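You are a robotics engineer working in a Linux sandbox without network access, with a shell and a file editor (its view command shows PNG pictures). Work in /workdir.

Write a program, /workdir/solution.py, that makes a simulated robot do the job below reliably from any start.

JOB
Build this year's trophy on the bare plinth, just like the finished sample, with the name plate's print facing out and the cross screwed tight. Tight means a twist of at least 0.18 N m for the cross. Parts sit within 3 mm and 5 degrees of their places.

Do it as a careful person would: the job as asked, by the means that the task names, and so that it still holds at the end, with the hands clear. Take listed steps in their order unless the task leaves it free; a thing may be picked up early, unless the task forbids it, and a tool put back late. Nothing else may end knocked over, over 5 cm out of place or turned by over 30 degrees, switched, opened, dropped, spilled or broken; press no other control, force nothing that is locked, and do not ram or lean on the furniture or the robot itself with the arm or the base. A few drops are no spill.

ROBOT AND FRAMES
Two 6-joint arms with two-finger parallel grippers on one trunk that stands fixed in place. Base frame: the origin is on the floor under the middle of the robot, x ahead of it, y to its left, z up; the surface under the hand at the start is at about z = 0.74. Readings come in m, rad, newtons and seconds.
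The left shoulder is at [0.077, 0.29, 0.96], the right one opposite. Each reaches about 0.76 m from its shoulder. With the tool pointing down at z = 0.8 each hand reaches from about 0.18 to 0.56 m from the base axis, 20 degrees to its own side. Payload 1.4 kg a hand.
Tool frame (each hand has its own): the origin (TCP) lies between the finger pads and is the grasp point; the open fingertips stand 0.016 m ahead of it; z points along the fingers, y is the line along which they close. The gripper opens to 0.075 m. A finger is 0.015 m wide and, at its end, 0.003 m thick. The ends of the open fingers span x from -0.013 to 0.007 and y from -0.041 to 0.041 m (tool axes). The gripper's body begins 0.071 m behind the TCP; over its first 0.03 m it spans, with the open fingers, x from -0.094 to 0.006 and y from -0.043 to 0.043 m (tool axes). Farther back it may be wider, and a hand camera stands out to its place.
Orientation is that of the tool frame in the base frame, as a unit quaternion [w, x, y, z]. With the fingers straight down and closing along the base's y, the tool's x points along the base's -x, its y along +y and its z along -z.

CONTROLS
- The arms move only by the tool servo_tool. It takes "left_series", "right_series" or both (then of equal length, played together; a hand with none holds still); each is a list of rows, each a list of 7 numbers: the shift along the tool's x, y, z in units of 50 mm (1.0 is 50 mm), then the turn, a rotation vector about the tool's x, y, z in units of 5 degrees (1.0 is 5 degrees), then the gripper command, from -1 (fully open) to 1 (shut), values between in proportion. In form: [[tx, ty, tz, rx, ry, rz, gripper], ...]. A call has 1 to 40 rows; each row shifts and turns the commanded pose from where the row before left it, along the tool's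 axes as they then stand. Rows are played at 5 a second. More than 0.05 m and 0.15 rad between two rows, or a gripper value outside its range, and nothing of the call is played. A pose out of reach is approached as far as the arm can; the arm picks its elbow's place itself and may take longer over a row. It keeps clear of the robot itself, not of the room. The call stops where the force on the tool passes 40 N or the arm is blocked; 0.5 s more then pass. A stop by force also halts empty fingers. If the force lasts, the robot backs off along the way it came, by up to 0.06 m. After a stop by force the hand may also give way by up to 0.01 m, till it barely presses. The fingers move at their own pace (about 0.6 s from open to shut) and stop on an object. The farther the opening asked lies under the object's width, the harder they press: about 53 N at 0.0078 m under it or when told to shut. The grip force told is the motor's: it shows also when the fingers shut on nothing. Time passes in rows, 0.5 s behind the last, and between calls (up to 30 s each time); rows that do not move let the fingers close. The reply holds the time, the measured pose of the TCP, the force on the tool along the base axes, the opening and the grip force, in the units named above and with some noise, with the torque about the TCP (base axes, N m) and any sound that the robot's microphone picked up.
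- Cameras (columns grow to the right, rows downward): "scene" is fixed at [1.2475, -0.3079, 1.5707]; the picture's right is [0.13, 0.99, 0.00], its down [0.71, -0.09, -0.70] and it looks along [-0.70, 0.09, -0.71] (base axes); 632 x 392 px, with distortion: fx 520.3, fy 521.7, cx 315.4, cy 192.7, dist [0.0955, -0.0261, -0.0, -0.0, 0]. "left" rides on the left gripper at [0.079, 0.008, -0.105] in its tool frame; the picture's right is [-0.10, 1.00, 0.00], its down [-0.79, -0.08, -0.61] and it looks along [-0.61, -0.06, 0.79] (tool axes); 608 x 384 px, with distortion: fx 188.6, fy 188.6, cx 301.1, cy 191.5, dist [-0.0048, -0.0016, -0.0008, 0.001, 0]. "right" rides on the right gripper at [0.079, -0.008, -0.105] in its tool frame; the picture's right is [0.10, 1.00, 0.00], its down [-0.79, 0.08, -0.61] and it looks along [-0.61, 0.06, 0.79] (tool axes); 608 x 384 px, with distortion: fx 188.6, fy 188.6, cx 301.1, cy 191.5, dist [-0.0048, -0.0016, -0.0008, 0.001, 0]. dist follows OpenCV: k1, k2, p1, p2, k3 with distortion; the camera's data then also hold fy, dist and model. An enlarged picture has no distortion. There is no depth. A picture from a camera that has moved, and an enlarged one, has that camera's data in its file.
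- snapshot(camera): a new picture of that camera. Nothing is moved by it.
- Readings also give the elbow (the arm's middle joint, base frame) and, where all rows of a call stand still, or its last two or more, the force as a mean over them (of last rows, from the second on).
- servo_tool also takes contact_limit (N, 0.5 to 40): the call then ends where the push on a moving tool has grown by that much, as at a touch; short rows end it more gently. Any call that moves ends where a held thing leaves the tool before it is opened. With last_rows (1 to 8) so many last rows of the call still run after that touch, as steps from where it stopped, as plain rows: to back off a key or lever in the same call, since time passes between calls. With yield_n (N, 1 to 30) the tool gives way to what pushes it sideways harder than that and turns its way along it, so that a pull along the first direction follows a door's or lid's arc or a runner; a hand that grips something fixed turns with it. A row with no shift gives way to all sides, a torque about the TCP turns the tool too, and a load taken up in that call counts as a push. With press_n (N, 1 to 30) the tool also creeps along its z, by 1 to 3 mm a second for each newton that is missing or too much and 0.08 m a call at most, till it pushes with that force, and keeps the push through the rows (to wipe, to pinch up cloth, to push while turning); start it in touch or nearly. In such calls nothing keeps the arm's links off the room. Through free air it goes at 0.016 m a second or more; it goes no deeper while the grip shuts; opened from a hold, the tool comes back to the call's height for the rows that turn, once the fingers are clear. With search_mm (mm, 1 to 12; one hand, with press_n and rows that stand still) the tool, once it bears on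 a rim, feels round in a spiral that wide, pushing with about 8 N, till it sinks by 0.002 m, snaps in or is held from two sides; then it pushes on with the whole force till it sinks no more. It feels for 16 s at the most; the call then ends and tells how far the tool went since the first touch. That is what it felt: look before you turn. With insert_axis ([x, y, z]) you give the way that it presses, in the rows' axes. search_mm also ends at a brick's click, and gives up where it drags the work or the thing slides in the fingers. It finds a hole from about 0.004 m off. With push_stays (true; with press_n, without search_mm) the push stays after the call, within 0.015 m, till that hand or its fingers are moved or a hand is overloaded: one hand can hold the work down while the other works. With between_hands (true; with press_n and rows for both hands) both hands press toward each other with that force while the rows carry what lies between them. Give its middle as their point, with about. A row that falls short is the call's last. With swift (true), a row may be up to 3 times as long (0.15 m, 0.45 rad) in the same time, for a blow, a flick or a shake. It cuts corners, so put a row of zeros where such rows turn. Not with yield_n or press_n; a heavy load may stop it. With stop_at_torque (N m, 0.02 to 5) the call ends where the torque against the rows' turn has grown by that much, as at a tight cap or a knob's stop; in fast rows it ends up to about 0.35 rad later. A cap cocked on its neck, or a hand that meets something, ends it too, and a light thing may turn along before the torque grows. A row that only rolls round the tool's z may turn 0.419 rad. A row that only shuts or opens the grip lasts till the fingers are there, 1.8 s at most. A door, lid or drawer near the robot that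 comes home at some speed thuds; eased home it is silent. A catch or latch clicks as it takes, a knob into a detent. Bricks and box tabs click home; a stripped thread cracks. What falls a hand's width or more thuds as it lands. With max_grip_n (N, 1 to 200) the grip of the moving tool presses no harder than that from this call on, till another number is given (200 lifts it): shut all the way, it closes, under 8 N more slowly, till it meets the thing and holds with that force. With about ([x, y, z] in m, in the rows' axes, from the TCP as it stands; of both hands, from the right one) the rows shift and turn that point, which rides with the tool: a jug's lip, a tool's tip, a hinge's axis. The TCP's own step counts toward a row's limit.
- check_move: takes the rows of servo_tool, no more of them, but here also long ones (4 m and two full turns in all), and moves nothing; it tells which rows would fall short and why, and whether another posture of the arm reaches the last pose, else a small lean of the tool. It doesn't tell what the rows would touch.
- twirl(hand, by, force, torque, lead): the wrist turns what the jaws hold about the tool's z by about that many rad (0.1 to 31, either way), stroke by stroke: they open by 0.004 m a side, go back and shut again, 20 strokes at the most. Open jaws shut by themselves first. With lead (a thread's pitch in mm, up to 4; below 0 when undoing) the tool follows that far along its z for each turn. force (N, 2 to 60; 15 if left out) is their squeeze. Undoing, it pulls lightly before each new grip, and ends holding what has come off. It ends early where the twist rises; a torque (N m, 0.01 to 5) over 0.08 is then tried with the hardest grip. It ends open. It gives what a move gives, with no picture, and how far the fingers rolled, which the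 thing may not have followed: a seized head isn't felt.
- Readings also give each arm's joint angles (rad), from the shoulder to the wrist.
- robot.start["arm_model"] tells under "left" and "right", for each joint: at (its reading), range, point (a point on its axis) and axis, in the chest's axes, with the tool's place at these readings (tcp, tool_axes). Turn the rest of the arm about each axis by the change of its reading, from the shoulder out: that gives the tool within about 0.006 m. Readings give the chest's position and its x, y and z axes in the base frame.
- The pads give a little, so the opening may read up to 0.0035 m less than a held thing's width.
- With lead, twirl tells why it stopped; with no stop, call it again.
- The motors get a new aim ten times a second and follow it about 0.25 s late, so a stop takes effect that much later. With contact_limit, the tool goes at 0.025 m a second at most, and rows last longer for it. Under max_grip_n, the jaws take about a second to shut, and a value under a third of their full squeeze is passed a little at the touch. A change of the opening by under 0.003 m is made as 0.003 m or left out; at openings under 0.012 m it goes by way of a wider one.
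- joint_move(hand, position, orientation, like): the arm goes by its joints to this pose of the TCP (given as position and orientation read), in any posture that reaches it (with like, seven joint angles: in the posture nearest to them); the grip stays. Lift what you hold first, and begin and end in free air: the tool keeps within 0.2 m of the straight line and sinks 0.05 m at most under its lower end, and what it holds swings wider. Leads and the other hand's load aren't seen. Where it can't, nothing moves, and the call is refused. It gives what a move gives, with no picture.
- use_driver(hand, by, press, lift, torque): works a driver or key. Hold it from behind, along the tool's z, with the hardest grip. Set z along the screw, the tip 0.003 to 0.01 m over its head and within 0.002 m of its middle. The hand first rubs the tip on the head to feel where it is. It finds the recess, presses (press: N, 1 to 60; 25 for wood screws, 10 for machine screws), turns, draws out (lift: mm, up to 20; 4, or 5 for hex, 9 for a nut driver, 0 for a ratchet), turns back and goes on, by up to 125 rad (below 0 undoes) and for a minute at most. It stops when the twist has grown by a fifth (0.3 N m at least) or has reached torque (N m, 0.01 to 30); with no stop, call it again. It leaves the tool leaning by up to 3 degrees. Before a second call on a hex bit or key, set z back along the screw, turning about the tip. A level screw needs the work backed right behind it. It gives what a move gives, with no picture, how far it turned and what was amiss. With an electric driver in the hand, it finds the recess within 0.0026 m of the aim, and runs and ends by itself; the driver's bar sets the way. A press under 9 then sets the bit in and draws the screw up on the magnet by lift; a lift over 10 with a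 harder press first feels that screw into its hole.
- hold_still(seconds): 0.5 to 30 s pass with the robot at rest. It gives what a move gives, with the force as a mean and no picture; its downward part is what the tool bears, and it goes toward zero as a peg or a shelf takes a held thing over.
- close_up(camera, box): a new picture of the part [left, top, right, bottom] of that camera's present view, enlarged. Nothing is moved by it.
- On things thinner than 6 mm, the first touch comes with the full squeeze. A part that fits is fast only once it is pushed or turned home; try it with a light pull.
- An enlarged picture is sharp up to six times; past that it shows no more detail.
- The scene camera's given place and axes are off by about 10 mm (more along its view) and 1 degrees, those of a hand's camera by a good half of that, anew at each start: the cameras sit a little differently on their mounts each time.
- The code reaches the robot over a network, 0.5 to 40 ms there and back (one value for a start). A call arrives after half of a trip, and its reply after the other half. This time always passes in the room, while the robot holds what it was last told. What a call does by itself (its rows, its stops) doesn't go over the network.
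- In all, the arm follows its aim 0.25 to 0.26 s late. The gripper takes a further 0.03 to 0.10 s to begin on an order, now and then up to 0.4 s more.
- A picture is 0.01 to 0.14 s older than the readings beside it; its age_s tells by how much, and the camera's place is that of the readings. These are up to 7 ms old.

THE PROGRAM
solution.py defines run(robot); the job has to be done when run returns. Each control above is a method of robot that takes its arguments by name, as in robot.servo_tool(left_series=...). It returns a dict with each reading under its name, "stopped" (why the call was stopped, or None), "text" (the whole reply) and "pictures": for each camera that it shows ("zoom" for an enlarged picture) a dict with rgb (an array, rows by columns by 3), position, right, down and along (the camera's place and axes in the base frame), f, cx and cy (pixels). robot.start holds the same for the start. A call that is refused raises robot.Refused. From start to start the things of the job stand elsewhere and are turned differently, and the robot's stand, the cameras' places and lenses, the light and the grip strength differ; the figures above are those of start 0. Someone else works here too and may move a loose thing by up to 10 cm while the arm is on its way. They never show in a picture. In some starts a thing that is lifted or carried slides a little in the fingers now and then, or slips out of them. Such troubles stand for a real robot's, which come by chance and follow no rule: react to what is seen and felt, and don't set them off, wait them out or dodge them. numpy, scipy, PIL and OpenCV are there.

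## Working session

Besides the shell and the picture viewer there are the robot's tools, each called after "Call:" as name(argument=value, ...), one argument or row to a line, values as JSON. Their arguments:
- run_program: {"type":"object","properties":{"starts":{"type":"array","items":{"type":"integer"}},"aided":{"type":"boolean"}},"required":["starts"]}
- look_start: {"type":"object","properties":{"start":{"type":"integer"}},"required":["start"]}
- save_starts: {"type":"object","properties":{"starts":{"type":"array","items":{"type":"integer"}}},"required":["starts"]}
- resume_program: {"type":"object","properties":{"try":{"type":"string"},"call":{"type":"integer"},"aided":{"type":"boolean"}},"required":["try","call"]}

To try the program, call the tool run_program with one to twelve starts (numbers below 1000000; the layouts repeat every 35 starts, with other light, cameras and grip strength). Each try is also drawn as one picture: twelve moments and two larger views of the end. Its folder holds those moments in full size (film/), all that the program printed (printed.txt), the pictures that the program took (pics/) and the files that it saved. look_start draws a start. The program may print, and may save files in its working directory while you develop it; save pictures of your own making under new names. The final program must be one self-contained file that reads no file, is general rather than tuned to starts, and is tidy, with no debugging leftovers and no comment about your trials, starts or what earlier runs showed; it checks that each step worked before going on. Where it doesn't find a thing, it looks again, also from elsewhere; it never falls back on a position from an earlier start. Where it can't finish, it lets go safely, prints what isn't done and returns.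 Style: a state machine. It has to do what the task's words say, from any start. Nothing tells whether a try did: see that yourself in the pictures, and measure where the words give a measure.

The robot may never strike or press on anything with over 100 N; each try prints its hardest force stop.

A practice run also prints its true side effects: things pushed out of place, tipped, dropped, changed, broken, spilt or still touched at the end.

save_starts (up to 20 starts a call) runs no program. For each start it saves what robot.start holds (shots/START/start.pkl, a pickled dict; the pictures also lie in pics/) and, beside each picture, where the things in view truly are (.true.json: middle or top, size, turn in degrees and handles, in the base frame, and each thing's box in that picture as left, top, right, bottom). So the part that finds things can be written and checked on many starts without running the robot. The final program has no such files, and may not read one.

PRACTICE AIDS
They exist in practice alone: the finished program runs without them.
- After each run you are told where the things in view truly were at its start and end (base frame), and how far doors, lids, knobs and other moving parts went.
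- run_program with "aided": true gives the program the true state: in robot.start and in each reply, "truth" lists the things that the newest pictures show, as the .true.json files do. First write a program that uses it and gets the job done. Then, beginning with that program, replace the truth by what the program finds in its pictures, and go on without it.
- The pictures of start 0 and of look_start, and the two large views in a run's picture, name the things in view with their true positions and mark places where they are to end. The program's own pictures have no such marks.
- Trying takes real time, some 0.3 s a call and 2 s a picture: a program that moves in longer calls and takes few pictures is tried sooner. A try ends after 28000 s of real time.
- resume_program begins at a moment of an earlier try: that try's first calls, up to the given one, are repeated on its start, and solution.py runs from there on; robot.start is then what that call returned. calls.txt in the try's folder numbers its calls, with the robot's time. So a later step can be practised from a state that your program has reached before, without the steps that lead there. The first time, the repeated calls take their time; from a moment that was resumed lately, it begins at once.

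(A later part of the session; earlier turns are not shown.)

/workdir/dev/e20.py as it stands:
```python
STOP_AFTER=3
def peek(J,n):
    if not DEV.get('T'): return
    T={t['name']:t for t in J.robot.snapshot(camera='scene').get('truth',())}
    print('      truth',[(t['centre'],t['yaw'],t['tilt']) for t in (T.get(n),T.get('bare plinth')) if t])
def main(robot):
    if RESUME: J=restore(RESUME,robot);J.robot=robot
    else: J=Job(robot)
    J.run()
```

```bash
cd /workdir && ls && wc -l dev/[a-i]_*.py dev/x_*.py dev/e20.py
```

```text
bak
dev
grid.py
lay.py
mk.sh
mont.py
p.sh
pics
runs
sh.py
shots
solution.py
start0
tab.py
v
    89 dev/a_geo.py
   103 dev/b_shapes.py
   212 dev/c_view.py
   130 dev/d_body.py
   310 dev/e_arm.py
   244 dev/f_find.py
   245 dev/g_plan.py
   249 dev/h_sight.py
   405 dev/i_job.py
    16 dev/x_common.py
    38 dev/x_dev.py
    22 dev/x_truth.py
     9 dev/e20.py
  2072 total
```

```bash
cd /workdir && cat dev/a_geo.py dev/d_body.py
```

```text
from collections import Counter, namedtuple
from enum import Enum, auto

import cv2
import numpy as np
from scipy.optimize import least_squares
from scipy.spatial.distance import cdist
from scipy.spatial.transform import Rotation

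MM = 0.001
DEG = np.pi / 180
UP = np.array([0.0, 0.0, 1.0])


# ---------------------------------------------------------------- geometry

def turn(vector):
    """Rotation matrix of a rotation vector."""
    return cv2.Rodrigues(np.asarray(vector, float))[0]


def turn_vector(matrix):
    return Rotation.from_matrix(matrix).as_rotvec()


def pose(rotation=None, position=(0, 0, 0)):
    result = np.eye(4)
    if rotation is not None:
        result[:3, :3] = rotation
    result[:3, 3] = position
    return result


def standing(x, y, z, yaw=0.0):
    return pose(turn([0, 0, yaw]), (x, y, z))


def inverse(frame):
    return pose(frame[:3, :3].T, -frame[:3, :3].T @ frame[:3, 3])


def apply(frame, points):
    return np.asarray(points, float) @ frame[:3, :3].T + frame[:3, 3]


def shifted(frame, shift):
    moved = np.array(frame, float)
    moved[..., :3, 3] += shift
    return moved


def unit(vector):
    return np.asarray(vector, float) / np.linalg.norm(vector)


def wrap(angle):
    return (angle + np.pi) % (2 * np.pi) - np.pi


def angle_between(a, b):
    return float(np.arccos(np.clip(unit(a) @ unit(b), -1, 1)))


def bearing(vector):
    return float(np.arctan2(vector[1], vector[0]))


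def level(heading):
    return np.array([np.cos(heading), np.sin(heading), 0.0])


def leaning(heading, lean):
    """Tool axes with a level closing line and the fingers leaning from straight down toward the heading."""
    return turn([0, 0, heading]) @ turn([0, -lean, 0]) @ np.diag([-1.0, 1.0, -1.0])


def circle(radius, height, count=40):
    angles = np.arange(count) * 2 * np.pi / count
    return np.c_[radius * np.cos(angles), radius * np.sin(angles), np.full(count, height)]


def block(xs, ys, zs):
    return np.array([[x, y, z] for x in xs for y in ys for z in zs]) * MM


def lathe(profile):
    """Convex slices of a turned shape, from (radius, height) pairs in mm."""
    return [np.vstack([circle(*a), circle(*b)]) * MM for a, b in zip(profile, profile[1:]) if b[1] > a[1]]


# ---------------------------------------------------------------- the arms' geometry

MOVING = [0, 1, 3, 4, 5, 6]                    # the third of the seven listed joints is rigid
STRAIGHT = np.array([0, 0, np.pi / 2, 0, np.pi / 2, 0])      # upper arm upright, forearm and tool ahead
WIDEST = 75 * MM
FINGER_CORNERS = block((7, -5), (0,), (16,))   # the first is the lowest point of a finger that leans ahead


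def spin(axis, angles):
    """Rotation matrices about one axis, for an array of angles."""
    skew = np.cross(np.eye(3), axis)
    return np.eye(3) + np.sin(angles)[..., None, None] * skew + (1 - np.cos(angles))[..., None, None] * (skew @ skew)


class Linkage:
    """Forward and inverse kinematics of one arm."""

    def __init__(self, model, chest):
        self.stand = np.eye(4)          # how the arm's mount lies off its place
        self.zero = np.array(model["at"])[MOVING]
        self.limits = np.array(model["range"])[MOVING]
        self.points = np.array(model["point"])[MOVING] + chest
        self.axes = np.array([unit(axis) for axis in np.array(model["axis"])[MOVING]])
        self.tool = pose(Rotation.from_matrix(np.array(model["tool_axes"]).T).as_matrix(), model["tcp"] + chest)
        self.tool, self.points, self.axes = self.chain(STRAIGHT)
        self.zero = STRAIGHT
        self.base = self.points[0]
        self.wrist = np.array([self.points[4, 0], self.points[5, 1], self.points[5, 2]])
        self.wrist_in_tool = apply(inverse(self.tool), self.wrist)

    def chain(self, joints):
        """Tool pose, joint points and joint axes for one posture or an array of them."""
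        joints = np.asarray(joints, float)
        rotation = np.broadcast_to(self.stand[:3, :3], joints.shape[:-1] + (3, 3))
        shift = np.broadcast_to(self.stand[:3, 3], joints.shape[:-1] + (3,))
        points, axes = [], []
        for index, (point, axis) in enumerate(zip(self.points, self.axes)):
            points.append(rotation @ point + shift)
            axes.append(rotation @ axis)
            rotation = rotation @ spin(axis, joints[..., index] - self.zero[index])
            shift = points[-1] - rotation @ point
        tool = np.zeros(joints.shape[:-1] + (4, 4))
        tool[..., :3, :] = rotation @ self.tool[:3]
        tool[..., :3, 3] += shift
        tool[..., 3, 3] = 1
        return tool, np.stack(points, -2), np.stack(axes, -2)

    def forward(self, joints):
        return self.chain(joints)[0]

    def jacobian(self, joints, point=None):
        """Shift of a point of the hand (the TCP by default) and turn of the hand, per turn of each joint."""
        tool, points, axes = self.chain(joints)
        return np.vstack([np.cross(axes, (tool[:3, 3] if point is None else point) - points).T, axes.T])

    def backward(self, tools):
        """The elbow-up posture for one tool pose or an array of them; NaN where the arm is too short."""
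        tools = inverse(self.stand) @ tools
        rotation = tools[..., :3, :3]
        wrist = rotation @ self.wrist_in_tool + tools[..., :3, 3] - self.base
        swing = np.arctan2(wrist[..., 1], wrist[..., 0])
        local = spin(UP, -swing) @ rotation
        yaw = np.arcsin(np.clip(local[..., 1, 2], -1, 1))
        pitch = np.arctan2(-local[..., 2, 2], local[..., 0, 2])
        roll = np.arctan2(-local[..., 1, 0], local[..., 1, 1])
        shoulder, upper, fore = (v[0] + 1j * v[2] for v in np.diff(self.points[:4], axis=0))
        target = (np.hypot(wrist[..., 0], wrist[..., 1]) + 1j * wrist[..., 2] - shoulder
                  - (self.wrist[0] - self.points[3, 0]) * np.exp(-1j * pitch))
        cosine = (np.abs(target) ** 2 + abs(upper) ** 2 - abs(fore) ** 2) / (2 * np.abs(target) * abs(upper))
        rise = np.angle(target) + np.arccos(np.where(np.abs(cosine) < 0.995, cosine, np.nan))
        first = np.angle(upper) - rise
        second = np.angle(fore) - np.angle(target - abs(upper) * np.exp(1j * rise))
        turns = np.stack([swing, first, second - first, pitch - second, yaw, -roll], -1)
        return STRAIGHT + turns * np.sign(self.axes[np.arange(6), [2, 1, 1, 1, 2, 0]])

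    def weight_torques(self, joints):
        """Roughly the torque of the arm's own weight about each joint."""
        tool, points, axes = self.chain(joints)
        lumps = ((10.3, points[..., 2, :], 2), (13.7, points[..., 3, :], 3), (5.4, tool[..., :3, 3], 4))
        return sum(np.sum(axes * np.cross(place[..., None, :] - points, -weight * UP), -1) * (np.arange(6) < borne_by)
                   for weight, place, borne_by in lumps)

    def slack(self, joints):
        """How far a posture keeps from the joints' ends; negative if it is out of reach."""
        margins = np.minimum(joints - self.limits[:, 0], self.limits[:, 1] - joints) - [0, 0, 0, 0, 0.3, 0]
        return np.nan_to_num(margins.min(-1), nan=-1.0)


def hand_spheres(opening):
    """Spheres (tool x, y, z and radius) that fill the fingers, the gripper's body and its camera."""
    spheres = []
    for side in (-1, 1):
        for x, z in ((5, 14), (-4, 14), (4, 3), (-12, 3), (3, -12), (-22, -10), (0, -28), (-20, -28), (-36, -26),
                     (-3, -48), (-26, -48), (-52, -48), (-2, -64), (-30, -64), (-60, -64), (-86, -64)):
            radius = np.interp(z, (-64, 14), (11, 2))
            spheres.append((x, side * (opening / MM / 2 + np.interp(z, (-64, 14), (20, 2))), z, radius))
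    spheres += [(x, y, -79, 16) for x in (-8, -32, -58, -82) for y in (-30, 0, 30)]
    spheres += [(-44, 0, z, 32) for z in (-115, -145, -175)] + [(-82, 0, -103, 16)]
    spheres += [(x, 0, -124, 9) for x in (0, 15, 30, 45, 60)] + [(88, y, -124, 17) for y in (-7, 7)]
    return np.array(spheres) * MM


def arm_spheres(linkage, joints, opening, load=None):
    """Centres (one set for each posture) and radii of spheres that fill the hand, its load and the arm."""
    tool, points, axes = linkage.chain(np.atleast_2d(joints))
    local = hand_spheres(opening) if load is None else np.vstack([hand_spheres(opening), load])
    centres = [local[:, :3] @ tool[:, :3, :3].swapaxes(1, 2) + tool[:, None, :3, 3]]
    outward = axes[:, 4] * np.sign(linkage.axes[4, 2])
    centres.append(np.stack([points[:, 4] + 0.022 * outward, points[:, 3] + 0.02 * outward], 1))
    for start, end, shares in ((3, 2, (0.2, 0.4, 0.6, 0.8, 1.0)), (2, 1, (0.3, 0.55))):
        centres.append(np.stack([points[:, start] + s * (points[:, end] - points[:, start]) for s in shares], 1))
    return np.concatenate(centres, 1), np.r_[local[:, 3], 0.052, 0.056, np.full(7, 0.05)]


def prism(x, y, top, length=0.0, width=0.0, yaw=0.0, radius=0.0):
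    """An upright obstacle: a box, a cylinder or a box with round corners."""
    return np.array([x, y, top, length / 2, width / 2, yaw, radius])


def distances(prisms, centres):
    """Distance of each centre to the nearest prism."""
    x, y, top, half_length, half_width, yaw, radius = np.asarray(prisms).T
    dx, dy = centres[..., 0, None] - x, centres[..., 1, None] - y
    along = np.abs(dx * np.cos(yaw) + dy * np.sin(yaw)) - half_length
    across = np.abs(dy * np.cos(yaw) - dx * np.sin(yaw)) - half_width
    side = np.hypot(np.maximum(along, 0), np.maximum(across, 0)) + np.minimum(np.maximum(along, across), 0) - radius
    above = centres[..., 2, None] - top
    return (np.hypot(np.maximum(side, 0), np.maximum(above, 0)) + np.minimum(np.maximum(side, above), 0)).min(-1)
```

```bash
cd /workdir && cat dev/e_arm.py
```

```text
# ---------------------------------------------------------------- one arm

OWN_BODY = [prism(0.045, 0, 0.85, 0.255, 0.86), prism(-0.01, 0, 2.0, radius=0.04),
            prism(0.06, 0.3, 1.0, radius=0.05), prism(0.06, -0.3, 1.0, radius=0.05)]
ARMS_DISAGREE = 0.015       # how far the two arms' notions of one place may differ
DEAD_BAND = np.array([5, 5, 14, 15, 11, 11]) * 0.001        # how far each motor trails its aim, by friction
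LOADED_BAND = np.array([0, 1.9, 0, 0, 0, 0]) * 0.001        # more of that for each N m on the shoulder
SAG = np.array([0, 0, -6, 1, 0, 0]) * 0.001                 # how far the aim has to lead against gravity
PLAY = np.array([3.3, 1.5, 0.6, 0.4, 2.3, 1.2]) * 0.001     # how far each link trails its motor
STIFFNESS = np.array([80.0, 80, 80, 10, 10, 10])            # N m for each radian between aim and motor
SCATTER = np.array([1, 2, 2, 2, 1.5, 1.5]) * 0.001          # how unsure the size of a small step is
JOINT_SETS = [np.array([bool(code >> bit & 1) for bit in range(6)]) for code in range(1, 64)]


class Trouble(Exception):
    """A step did not work; the state machine decides how to go on."""


def camera_pose(picture):
    axes = np.c_[picture["right"], picture["down"], picture["along"]]
    return pose(Rotation.from_matrix(axes).as_matrix(), picture["position"])


def unhidden(eyes, points, centres, radii):
    """For each eye and its point: does the sight line pass clear of the spheres?"""
    lines = points - eyes
    lengths = np.sum(lines ** 2, 1)[:, None]
    along = lines @ centres.T - np.sum(lines * eyes, 1)[:, None]
    away = np.sum(centres ** 2, 1) - 2 * eyes @ centres.T + np.sum(eyes ** 2, 1)[:, None]
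    shares = np.clip(along / lengths, 0, 1)
    return np.all(away - 2 * shares * along + shares ** 2 * lengths > (radii + 0.004) ** 2, axis=1)


def unblocked(eyes, points, obstacles, margin=0.0):
    """For each eye and its point: does the sight line pass clear of the obstacles?"""
    shares = np.linspace(0.03, 0.9, 30)[:, None, None] ** 1.5
    return distances(obstacles, points + shares * (eyes - points)).min(0) > margin


class Arm:
    """Moves one arm through postures and takes pictures with its camera.

    Postures are true joint angles; motors and aim are angles as the robot reads and commands them.
    """

    def __init__(self, robot, side):
        start = robot.start
        self.robot, self.side = robot, side
        self.linkage, self.as_read = (Linkage(start["arm_model"][side], np.array(start["chest position"])) for _ in range(2))
        self.offsets = np.zeros(6)      # true angles less read angles, without load
        self.flex = np.zeros(6)         # more of that for each N m on a joint
        self.links = np.array(start[side + "_joint angles"])[MOVING]
        self.read(start)
        self.aim = self.motors.copy()
        self.grip = -1.0
        self.load = self.other = None
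        picture = start["pictures"][side]
        self.lens = picture["f"], np.array([picture["cx"], picture["cy"]]), np.array(picture["rgb"].shape[1::-1])
        self.mount = inverse(self.as_read.forward(self.motors)) @ camera_pose(picture)
        self.table_colour = None

    def read(self, reply):
        """Takes in a reply. The finely read TCP sharpens the coarsely read joint angles."""
        motors = np.array(reply[self.side + "_joint angles"])[MOVING]
        slopes = self.as_read.jacobian(motors)[:3]
        miss = reply[self.side + "_position"] - self.as_read.forward(motors)[:3, 3]
        self.motors = motors + slopes.T @ np.linalg.solve(slopes @ slopes.T + 0.01 * np.eye(3), miss)
        self.links = np.clip(self.links, self.motors - PLAY, self.motors + PLAY)
        self.opening = reply[self.side + "_gripper_width"]
        self.force = np.array(reply[self.side + "_contact_force"])
        self.twist = reply[self.side + "_ft_torque"][2]
        self.reply = reply

    def bent(self, links):
        """The true posture for the links' read angles."""
        return links + self.offsets + self.flex * self.linkage.weight_torques(links + self.offsets)

    @property
    def joints(self):
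        return self.bent(self.links)

    @property
    def tool(self):
        return self.linkage.forward(self.joints)

    @property
    def camera(self):
        return self.tool @ self.mount

    def posture(self, tools):
        return self.linkage.backward(tools)

    def play(self, aims, **options):
        """Plays one row for each aim, more for a long step. Returns why the robot stopped short, or None."""
        chain = [self.aim]
        for aim in aims:
            step = inverse(self.as_read.forward(chain[-1])) @ self.as_read.forward(aim)
            count = 1 + int(max(np.linalg.norm(step[:3, 3]) / 0.047, np.linalg.norm(turn_vector(step[:3, :3])) / 0.143))
            chain += list(np.linspace(chain[-1], aim, count + 1)[1:])
        for first in range(0, len(chain) - 1, 40):
            tools = self.as_read.forward(chain[first:first + 41])
            steps = [inverse(a) @ b for a, b in zip(tools, tools[1:])]
            rows = [[*(step[:3, 3] / 0.05), *(turn_vector(step[:3, :3]) / (5 * DEG)), self.grip] for step in steps]
            reply = self.robot.servo_tool(**{self.side + "_series": np.array(rows).tolist()}, **options)
            self.read(reply)
            self.aim = chain[first + len(rows)]
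            if reply["stopped"] or "commanded pose is now" in reply["text"]:
                self.aim = self.motors.copy()
                return reply["stopped"] or "short"
        return None

    def ease(self):
        """Sets the aim outright to where the arm is, which rows alone cannot do. For free air only."""
        aim = self.links + SAG
        tool = self.as_read.forward(aim)
        try:
            self.read(self.robot.joint_move(
                hand=self.side, position=tool[:3, 3].tolist(), like=self.reply[self.side + "_joint angles"],
                orientation=np.roll(Rotation.from_matrix(tool[:3, :3]).as_quat(), 1).tolist()))
            self.aim = aim
        except self.robot.Refused:
            self.play([aim])

    def paced(self, corners, stride):
        """Postures along a chain of postures, at most a stride apart, starting and ending gently."""
        fine = np.vstack([np.linspace(a, b, 12, endpoint=False) for a, b in zip(corners, corners[1:])] + [corners[-1]])
        tools = self.linkage.forward(fine)
        shifts = np.linalg.norm(np.diff(tools[:, :3, 3], axis=0), axis=1)
        turns = np.linalg.norm(np.diff(tools[:, :3, :3], axis=0), axis=(1, 2)) / np.sqrt(2)
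        cost = np.r_[0, np.cumsum(np.max([shifts / stride, turns / min(0.12, 5 * stride),
                                          np.abs(np.diff(fine, axis=0)).max(1) / 0.16], 0) + 1e-9)]
        count = int(np.ceil(cost[-1]))
        weights = np.ones(count) if count < 4 else np.r_[0.3, 0.7, np.ones(count - 1), 0.6, 0.3, 0.1]
        marks = np.cumsum(weights) / weights.sum() * cost[-1]
        return np.stack([np.interp(marks, cost, fine[:, k]) for k in range(6)], 1)

    def follow(self, postures, stride, extra=0.0):
        """Goes through the postures, each motor's aim leading by its friction."""
        if np.any(self.linkage.slack(np.array(postures)) < -0.02):
            raise Trouble("the %s arm cannot reach that far" % self.side)
        start = self.joints
        path = self.paced(np.vstack([start, postures]), stride)
        torques = self.linkage.weight_torques(path)
        bands = DEAD_BAND + PLAY + extra + LOADED_BAND * np.abs(torques)
        path = self.links + path - start - self.flex * (torques - self.linkage.weight_torques(start))
        reached, aim, ways, aims = self.links, self.aim, np.zeros(6), []
        for links, band in zip(path, bands):
            moves = np.abs(links - reached) > 0.001
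            ways = np.where(moves, np.sign(links - reached), ways)
            reached = np.where(moves, links, reached)
            aim = np.where(moves, links + ways * band + SAG, aim)
            aims.append(aim)
        self.links = np.where(ways, reached - ways, self.links)
        stopped = self.play(aims)
        if stopped:
            raise Trouble("the %s arm was stopped (%s)" % (self.side, stopped))

    def move(self, postures, stride=0.028, extra=0.0, free=False):
        """Follows the postures and ends with the aims at ease, so that no joint creeps on."""
        self.follow(postures, stride, extra)
        if free:
            self.ease()
        else:
            self.play([self.links + SAG])

    def press(self, point, force):
        """Pushes with a point of the hand by aiming beyond it, as far as the joints give under that force."""
        give = self.linkage.jacobian(self.joints, apply(self.tool, point))[:3].T @ force / STIFFNESS
        aim = self.links + SAG + give
        self.play([*np.linspace(self.aim, aim, 8)[1:], aim, aim])

    def glide(self, tools, stride=0.012, free=False):
        """Goes straight from each tool pose to the next."""
        postures = []
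        for start, end in zip([self.tool] + tools, tools):
            swing = turn_vector(start[:3, :3].T @ end[:3, :3])
            postures += [self.posture(pose(start[:3, :3] @ turn(share * swing), start[:3, 3] + share * (end - start)[:3, 3]))
                         for share in np.linspace(0.2, 1, 5)]
        self.move(postures, stride, free=free)

    def settle(self, goal, tolerance, point=(0, 0, 0), yaw=0.02, tries=12):
        """Nudges single joints until a point of the hand and the hand's turn are within tolerance of the goal."""
        tolerance = np.r_[tolerance, 0.02, 0.02, yaw]
        extra, least = np.zeros(6), np.inf
        for count in range(tries):
            tool, before = self.tool, self.joints
            miss = np.r_[apply(goal, point) - apply(tool, point), turn_vector(goal[:3, :3] @ tool[:3, :3].T)] / tolerance
            if np.linalg.norm(miss[:3]) < 1 and np.linalg.norm(miss[3:]) < 1.5:
                return count
            least = min(least, np.linalg.norm(miss[:3] * tolerance[:3]))
            if np.linalg.norm(miss[:3] * tolerance[:3]) > least + 0.006:
                raise Trouble("the %s hand is held back by something" % self.side)
            slopes = self.linkage.jacobian(before, apply(tool, point)) / tolerance[:, None]
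            options = []
            for used in JOINT_SETS:
                step = np.zeros(6)
                step[used] = np.linalg.lstsq(slopes[:, used], miss, rcond=None)[0]
                scatter = np.sum(np.square(slopes * SCATTER * used))
                options.append((np.sum(np.square(miss - slopes @ step)) + scatter, step))
            step = min(options, key=lambda option: option[0])[1]
            self.move([before + np.sign(step) * np.maximum(np.abs(step), 0.0015)], 0.01, extra)
            short = np.sign(step) * (step - (self.joints - before))
            extra += np.clip(0.6 * short, -0.003, 0.003)
        return -1

    def set_opening(self, opening, **options):
        self.grip = float(np.clip(1 - 2 * opening / WIDEST, -1, 1))
        self.play([self.aim] * 3, **options)

    def clearance(self, postures, obstacles, opening=None, alone=False):
        """Least distance of arm, hand and load to the obstacles and (unless alone) the other arm, for each posture."""
        centres, radii = arm_spheres(self.linkage, postures, self.opening if opening is None else opening, self.load)
        others = OWN_BODY[:2] + [min(OWN_BODY[2:], key=lambda body: body[1] * self.linkage.base[1])]
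        gaps = distances(list(obstacles) + others, centres) - radii
        gaps[:, :-7] = np.minimum(gaps[:, :-7], distances(OWN_BODY[2:], centres[:, :-7]) - radii[:-7])
        if alone:
            return gaps.min(1)
        return np.minimum(gaps.min(1), self.apart(postures, self.other, [self.other.joints], opening))

    def apart(self, postures, other, other_postures, opening=None):
        """For each posture: the least distance to the other arm in any of its postures."""
        centres, radii = arm_spheres(self.linkage, postures, self.opening if opening is None else opening, self.load)
        theirs, their_radii = arm_spheres(other.linkage, other_postures, other.opening, other.load)
        gaps = np.full(centres.shape[:2], np.inf)
        for radius in np.unique(their_radii):
            balls = theirs[:, their_radii == radius].reshape(-1, 3)
            gaps = np.minimum(gaps, cdist(centres.reshape(-1, 3), balls).min(1).reshape(gaps.shape) - radius)
        return (gaps - radii).min(1) - ARMS_DISAGREE

    def finger_covers(self):
        """The fingers in their own camera's frame."""
        return [apply(inverse(self.mount), piece) for piece in fingers(self.opening)]

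    def sees(self, postures, points, obstacles=(), opening=None, alone=False):
        """For each posture and point: is the point in the picture, hidden by no hand, arm or obstacle?"""
        cameras = self.linkage.forward(np.atleast_2d(postures)) @ self.mount
        eyes, points = np.broadcast_arrays(cameras[:, None, :3, 3], points)
        local = (points - eyes) @ cameras[:, :3, :3]
        focal, centre, size = self.lens
        pixels = local[..., :2] / np.maximum(local[..., 2:], 0.01) * focal + centre
        seen = np.all((pixels > 10) & (pixels < size - 10), axis=2)
        spheres = hand_spheres(self.opening if opening is None else opening)[:-7]
        seen[seen] = unhidden(0 * local[seen], local[seen], apply(inverse(self.mount), spheres[:, :3]), spheres[:, 3])
        if not alone:
            centres, radii = arm_spheres(self.other.linkage, self.other.joints, self.other.opening)
            seen[seen] = unhidden(eyes[seen], points[seen], centres[0], radii)
        if len(obstacles):
            seen[seen] = unblocked(eyes[seen], points[seen], obstacles)
        return seen

    def route(self, goal, obstacles, margin=0.03):
        """Postures that lead to the goal well clear of the obstacles; the margin is less only near both ends."""
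        start = self.joints
        ends = self.linkage.forward(np.array([start, goal]))[:, :3, 3]
        at_ends = self.clearance([start, goal], obstacles)
        if not at_ends[1] > 0:
            raise Trouble("the %s arm has no room where it is to go" % self.side)

        def passable(a, b):
            line = np.linspace(a, b, 3 + int(np.abs(a - b).max() / 0.04))
            away = np.linalg.norm(self.linkage.forward(line)[:, None, :3, 3] - ends, axis=2)
            needed = np.minimum(margin, (at_ends - 0.003 + 0.15 * away).min(1))
            return np.all(self.clearance(line, obstacles) > needed)

        def raised(joints, by):
            return np.maximum(joints - [0, by, 0, 0, 0, 0], self.linkage.limits[:, 0] + 0.05)

        def lifted(joints, by):
            above = self.linkage.backward(shifted(self.linkage.forward(joints), by * UP))
            return above if self.linkage.slack(above) > 0.03 else raised(joints, 2 * by)

        if passable(start, goal):
            return [goal]
        exits, entries = ([end] + [lifted(end, by) for by in (0.06, 0.13, 0.22)] + [raised(end, by) for by in (0.5, 0.8)]
                          for end in (start, goal))
        random = np.random.default_rng(0)
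        for attempt in range(12):
            exits = [q for q in exits if self.linkage.slack(q) > 0.02 and passable(start, q)] + [start]
            entries = [q for q in entries if self.linkage.slack(q) > 0.02 and passable(q, goal)] + [goal]
            pairs = sorted(((a, b) for a in exits for b in entries),
                           key=lambda pair: np.linalg.norm(np.diff([start, *pair, goal], axis=0), axis=1).sum())
            for a, b in pairs[:60]:
                if passable(a, b):
                    return [a, b, goal]
            exits, entries = ([raised(end, 0.4) + random.normal(0, 0.3, 6) for _ in range(10)] for end in (start, goal))
        raise Trouble("no clear way for the %s arm" % self.side)

    def go(self, goal, obstacles):
        self.move(self.route(goal, obstacles), free=True)

    def look(self, points=None, border=1.25):
        """An enlarged view that takes in the given points; without points, the widest view."""
        local = block((-900, 900), (-900, 900), (100,)) if points is None else apply(inverse(self.camera), points)
        box = zoom_box(self.lens, local, border)
        picture = self.robot.close_up(camera=self.side, box=box)["pictures"]["zoom"]
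        view = View(picture, self.camera, self.table_colour)
        self.table_colour = view.table_colour
        note(shot=(self,picture))
        return view


def zoom_box(lens, points, border):
    focal, centre, size = lens
    pixels = np.atleast_2d(points)[:, :2] / np.maximum(np.atleast_2d(points)[:, 2:], 0.01) * focal + centre
    low, high = np.clip(pixels.min(0), 0, size), np.clip(pixels.max(0), 0, size)
    half = size / 2 * np.clip(border * np.max((high - low) / size), 1 / 6, 0.98)
    middle = np.clip((low + high) / 2, half, size - half)
    return np.r_[middle - half, middle + half].tolist()
```

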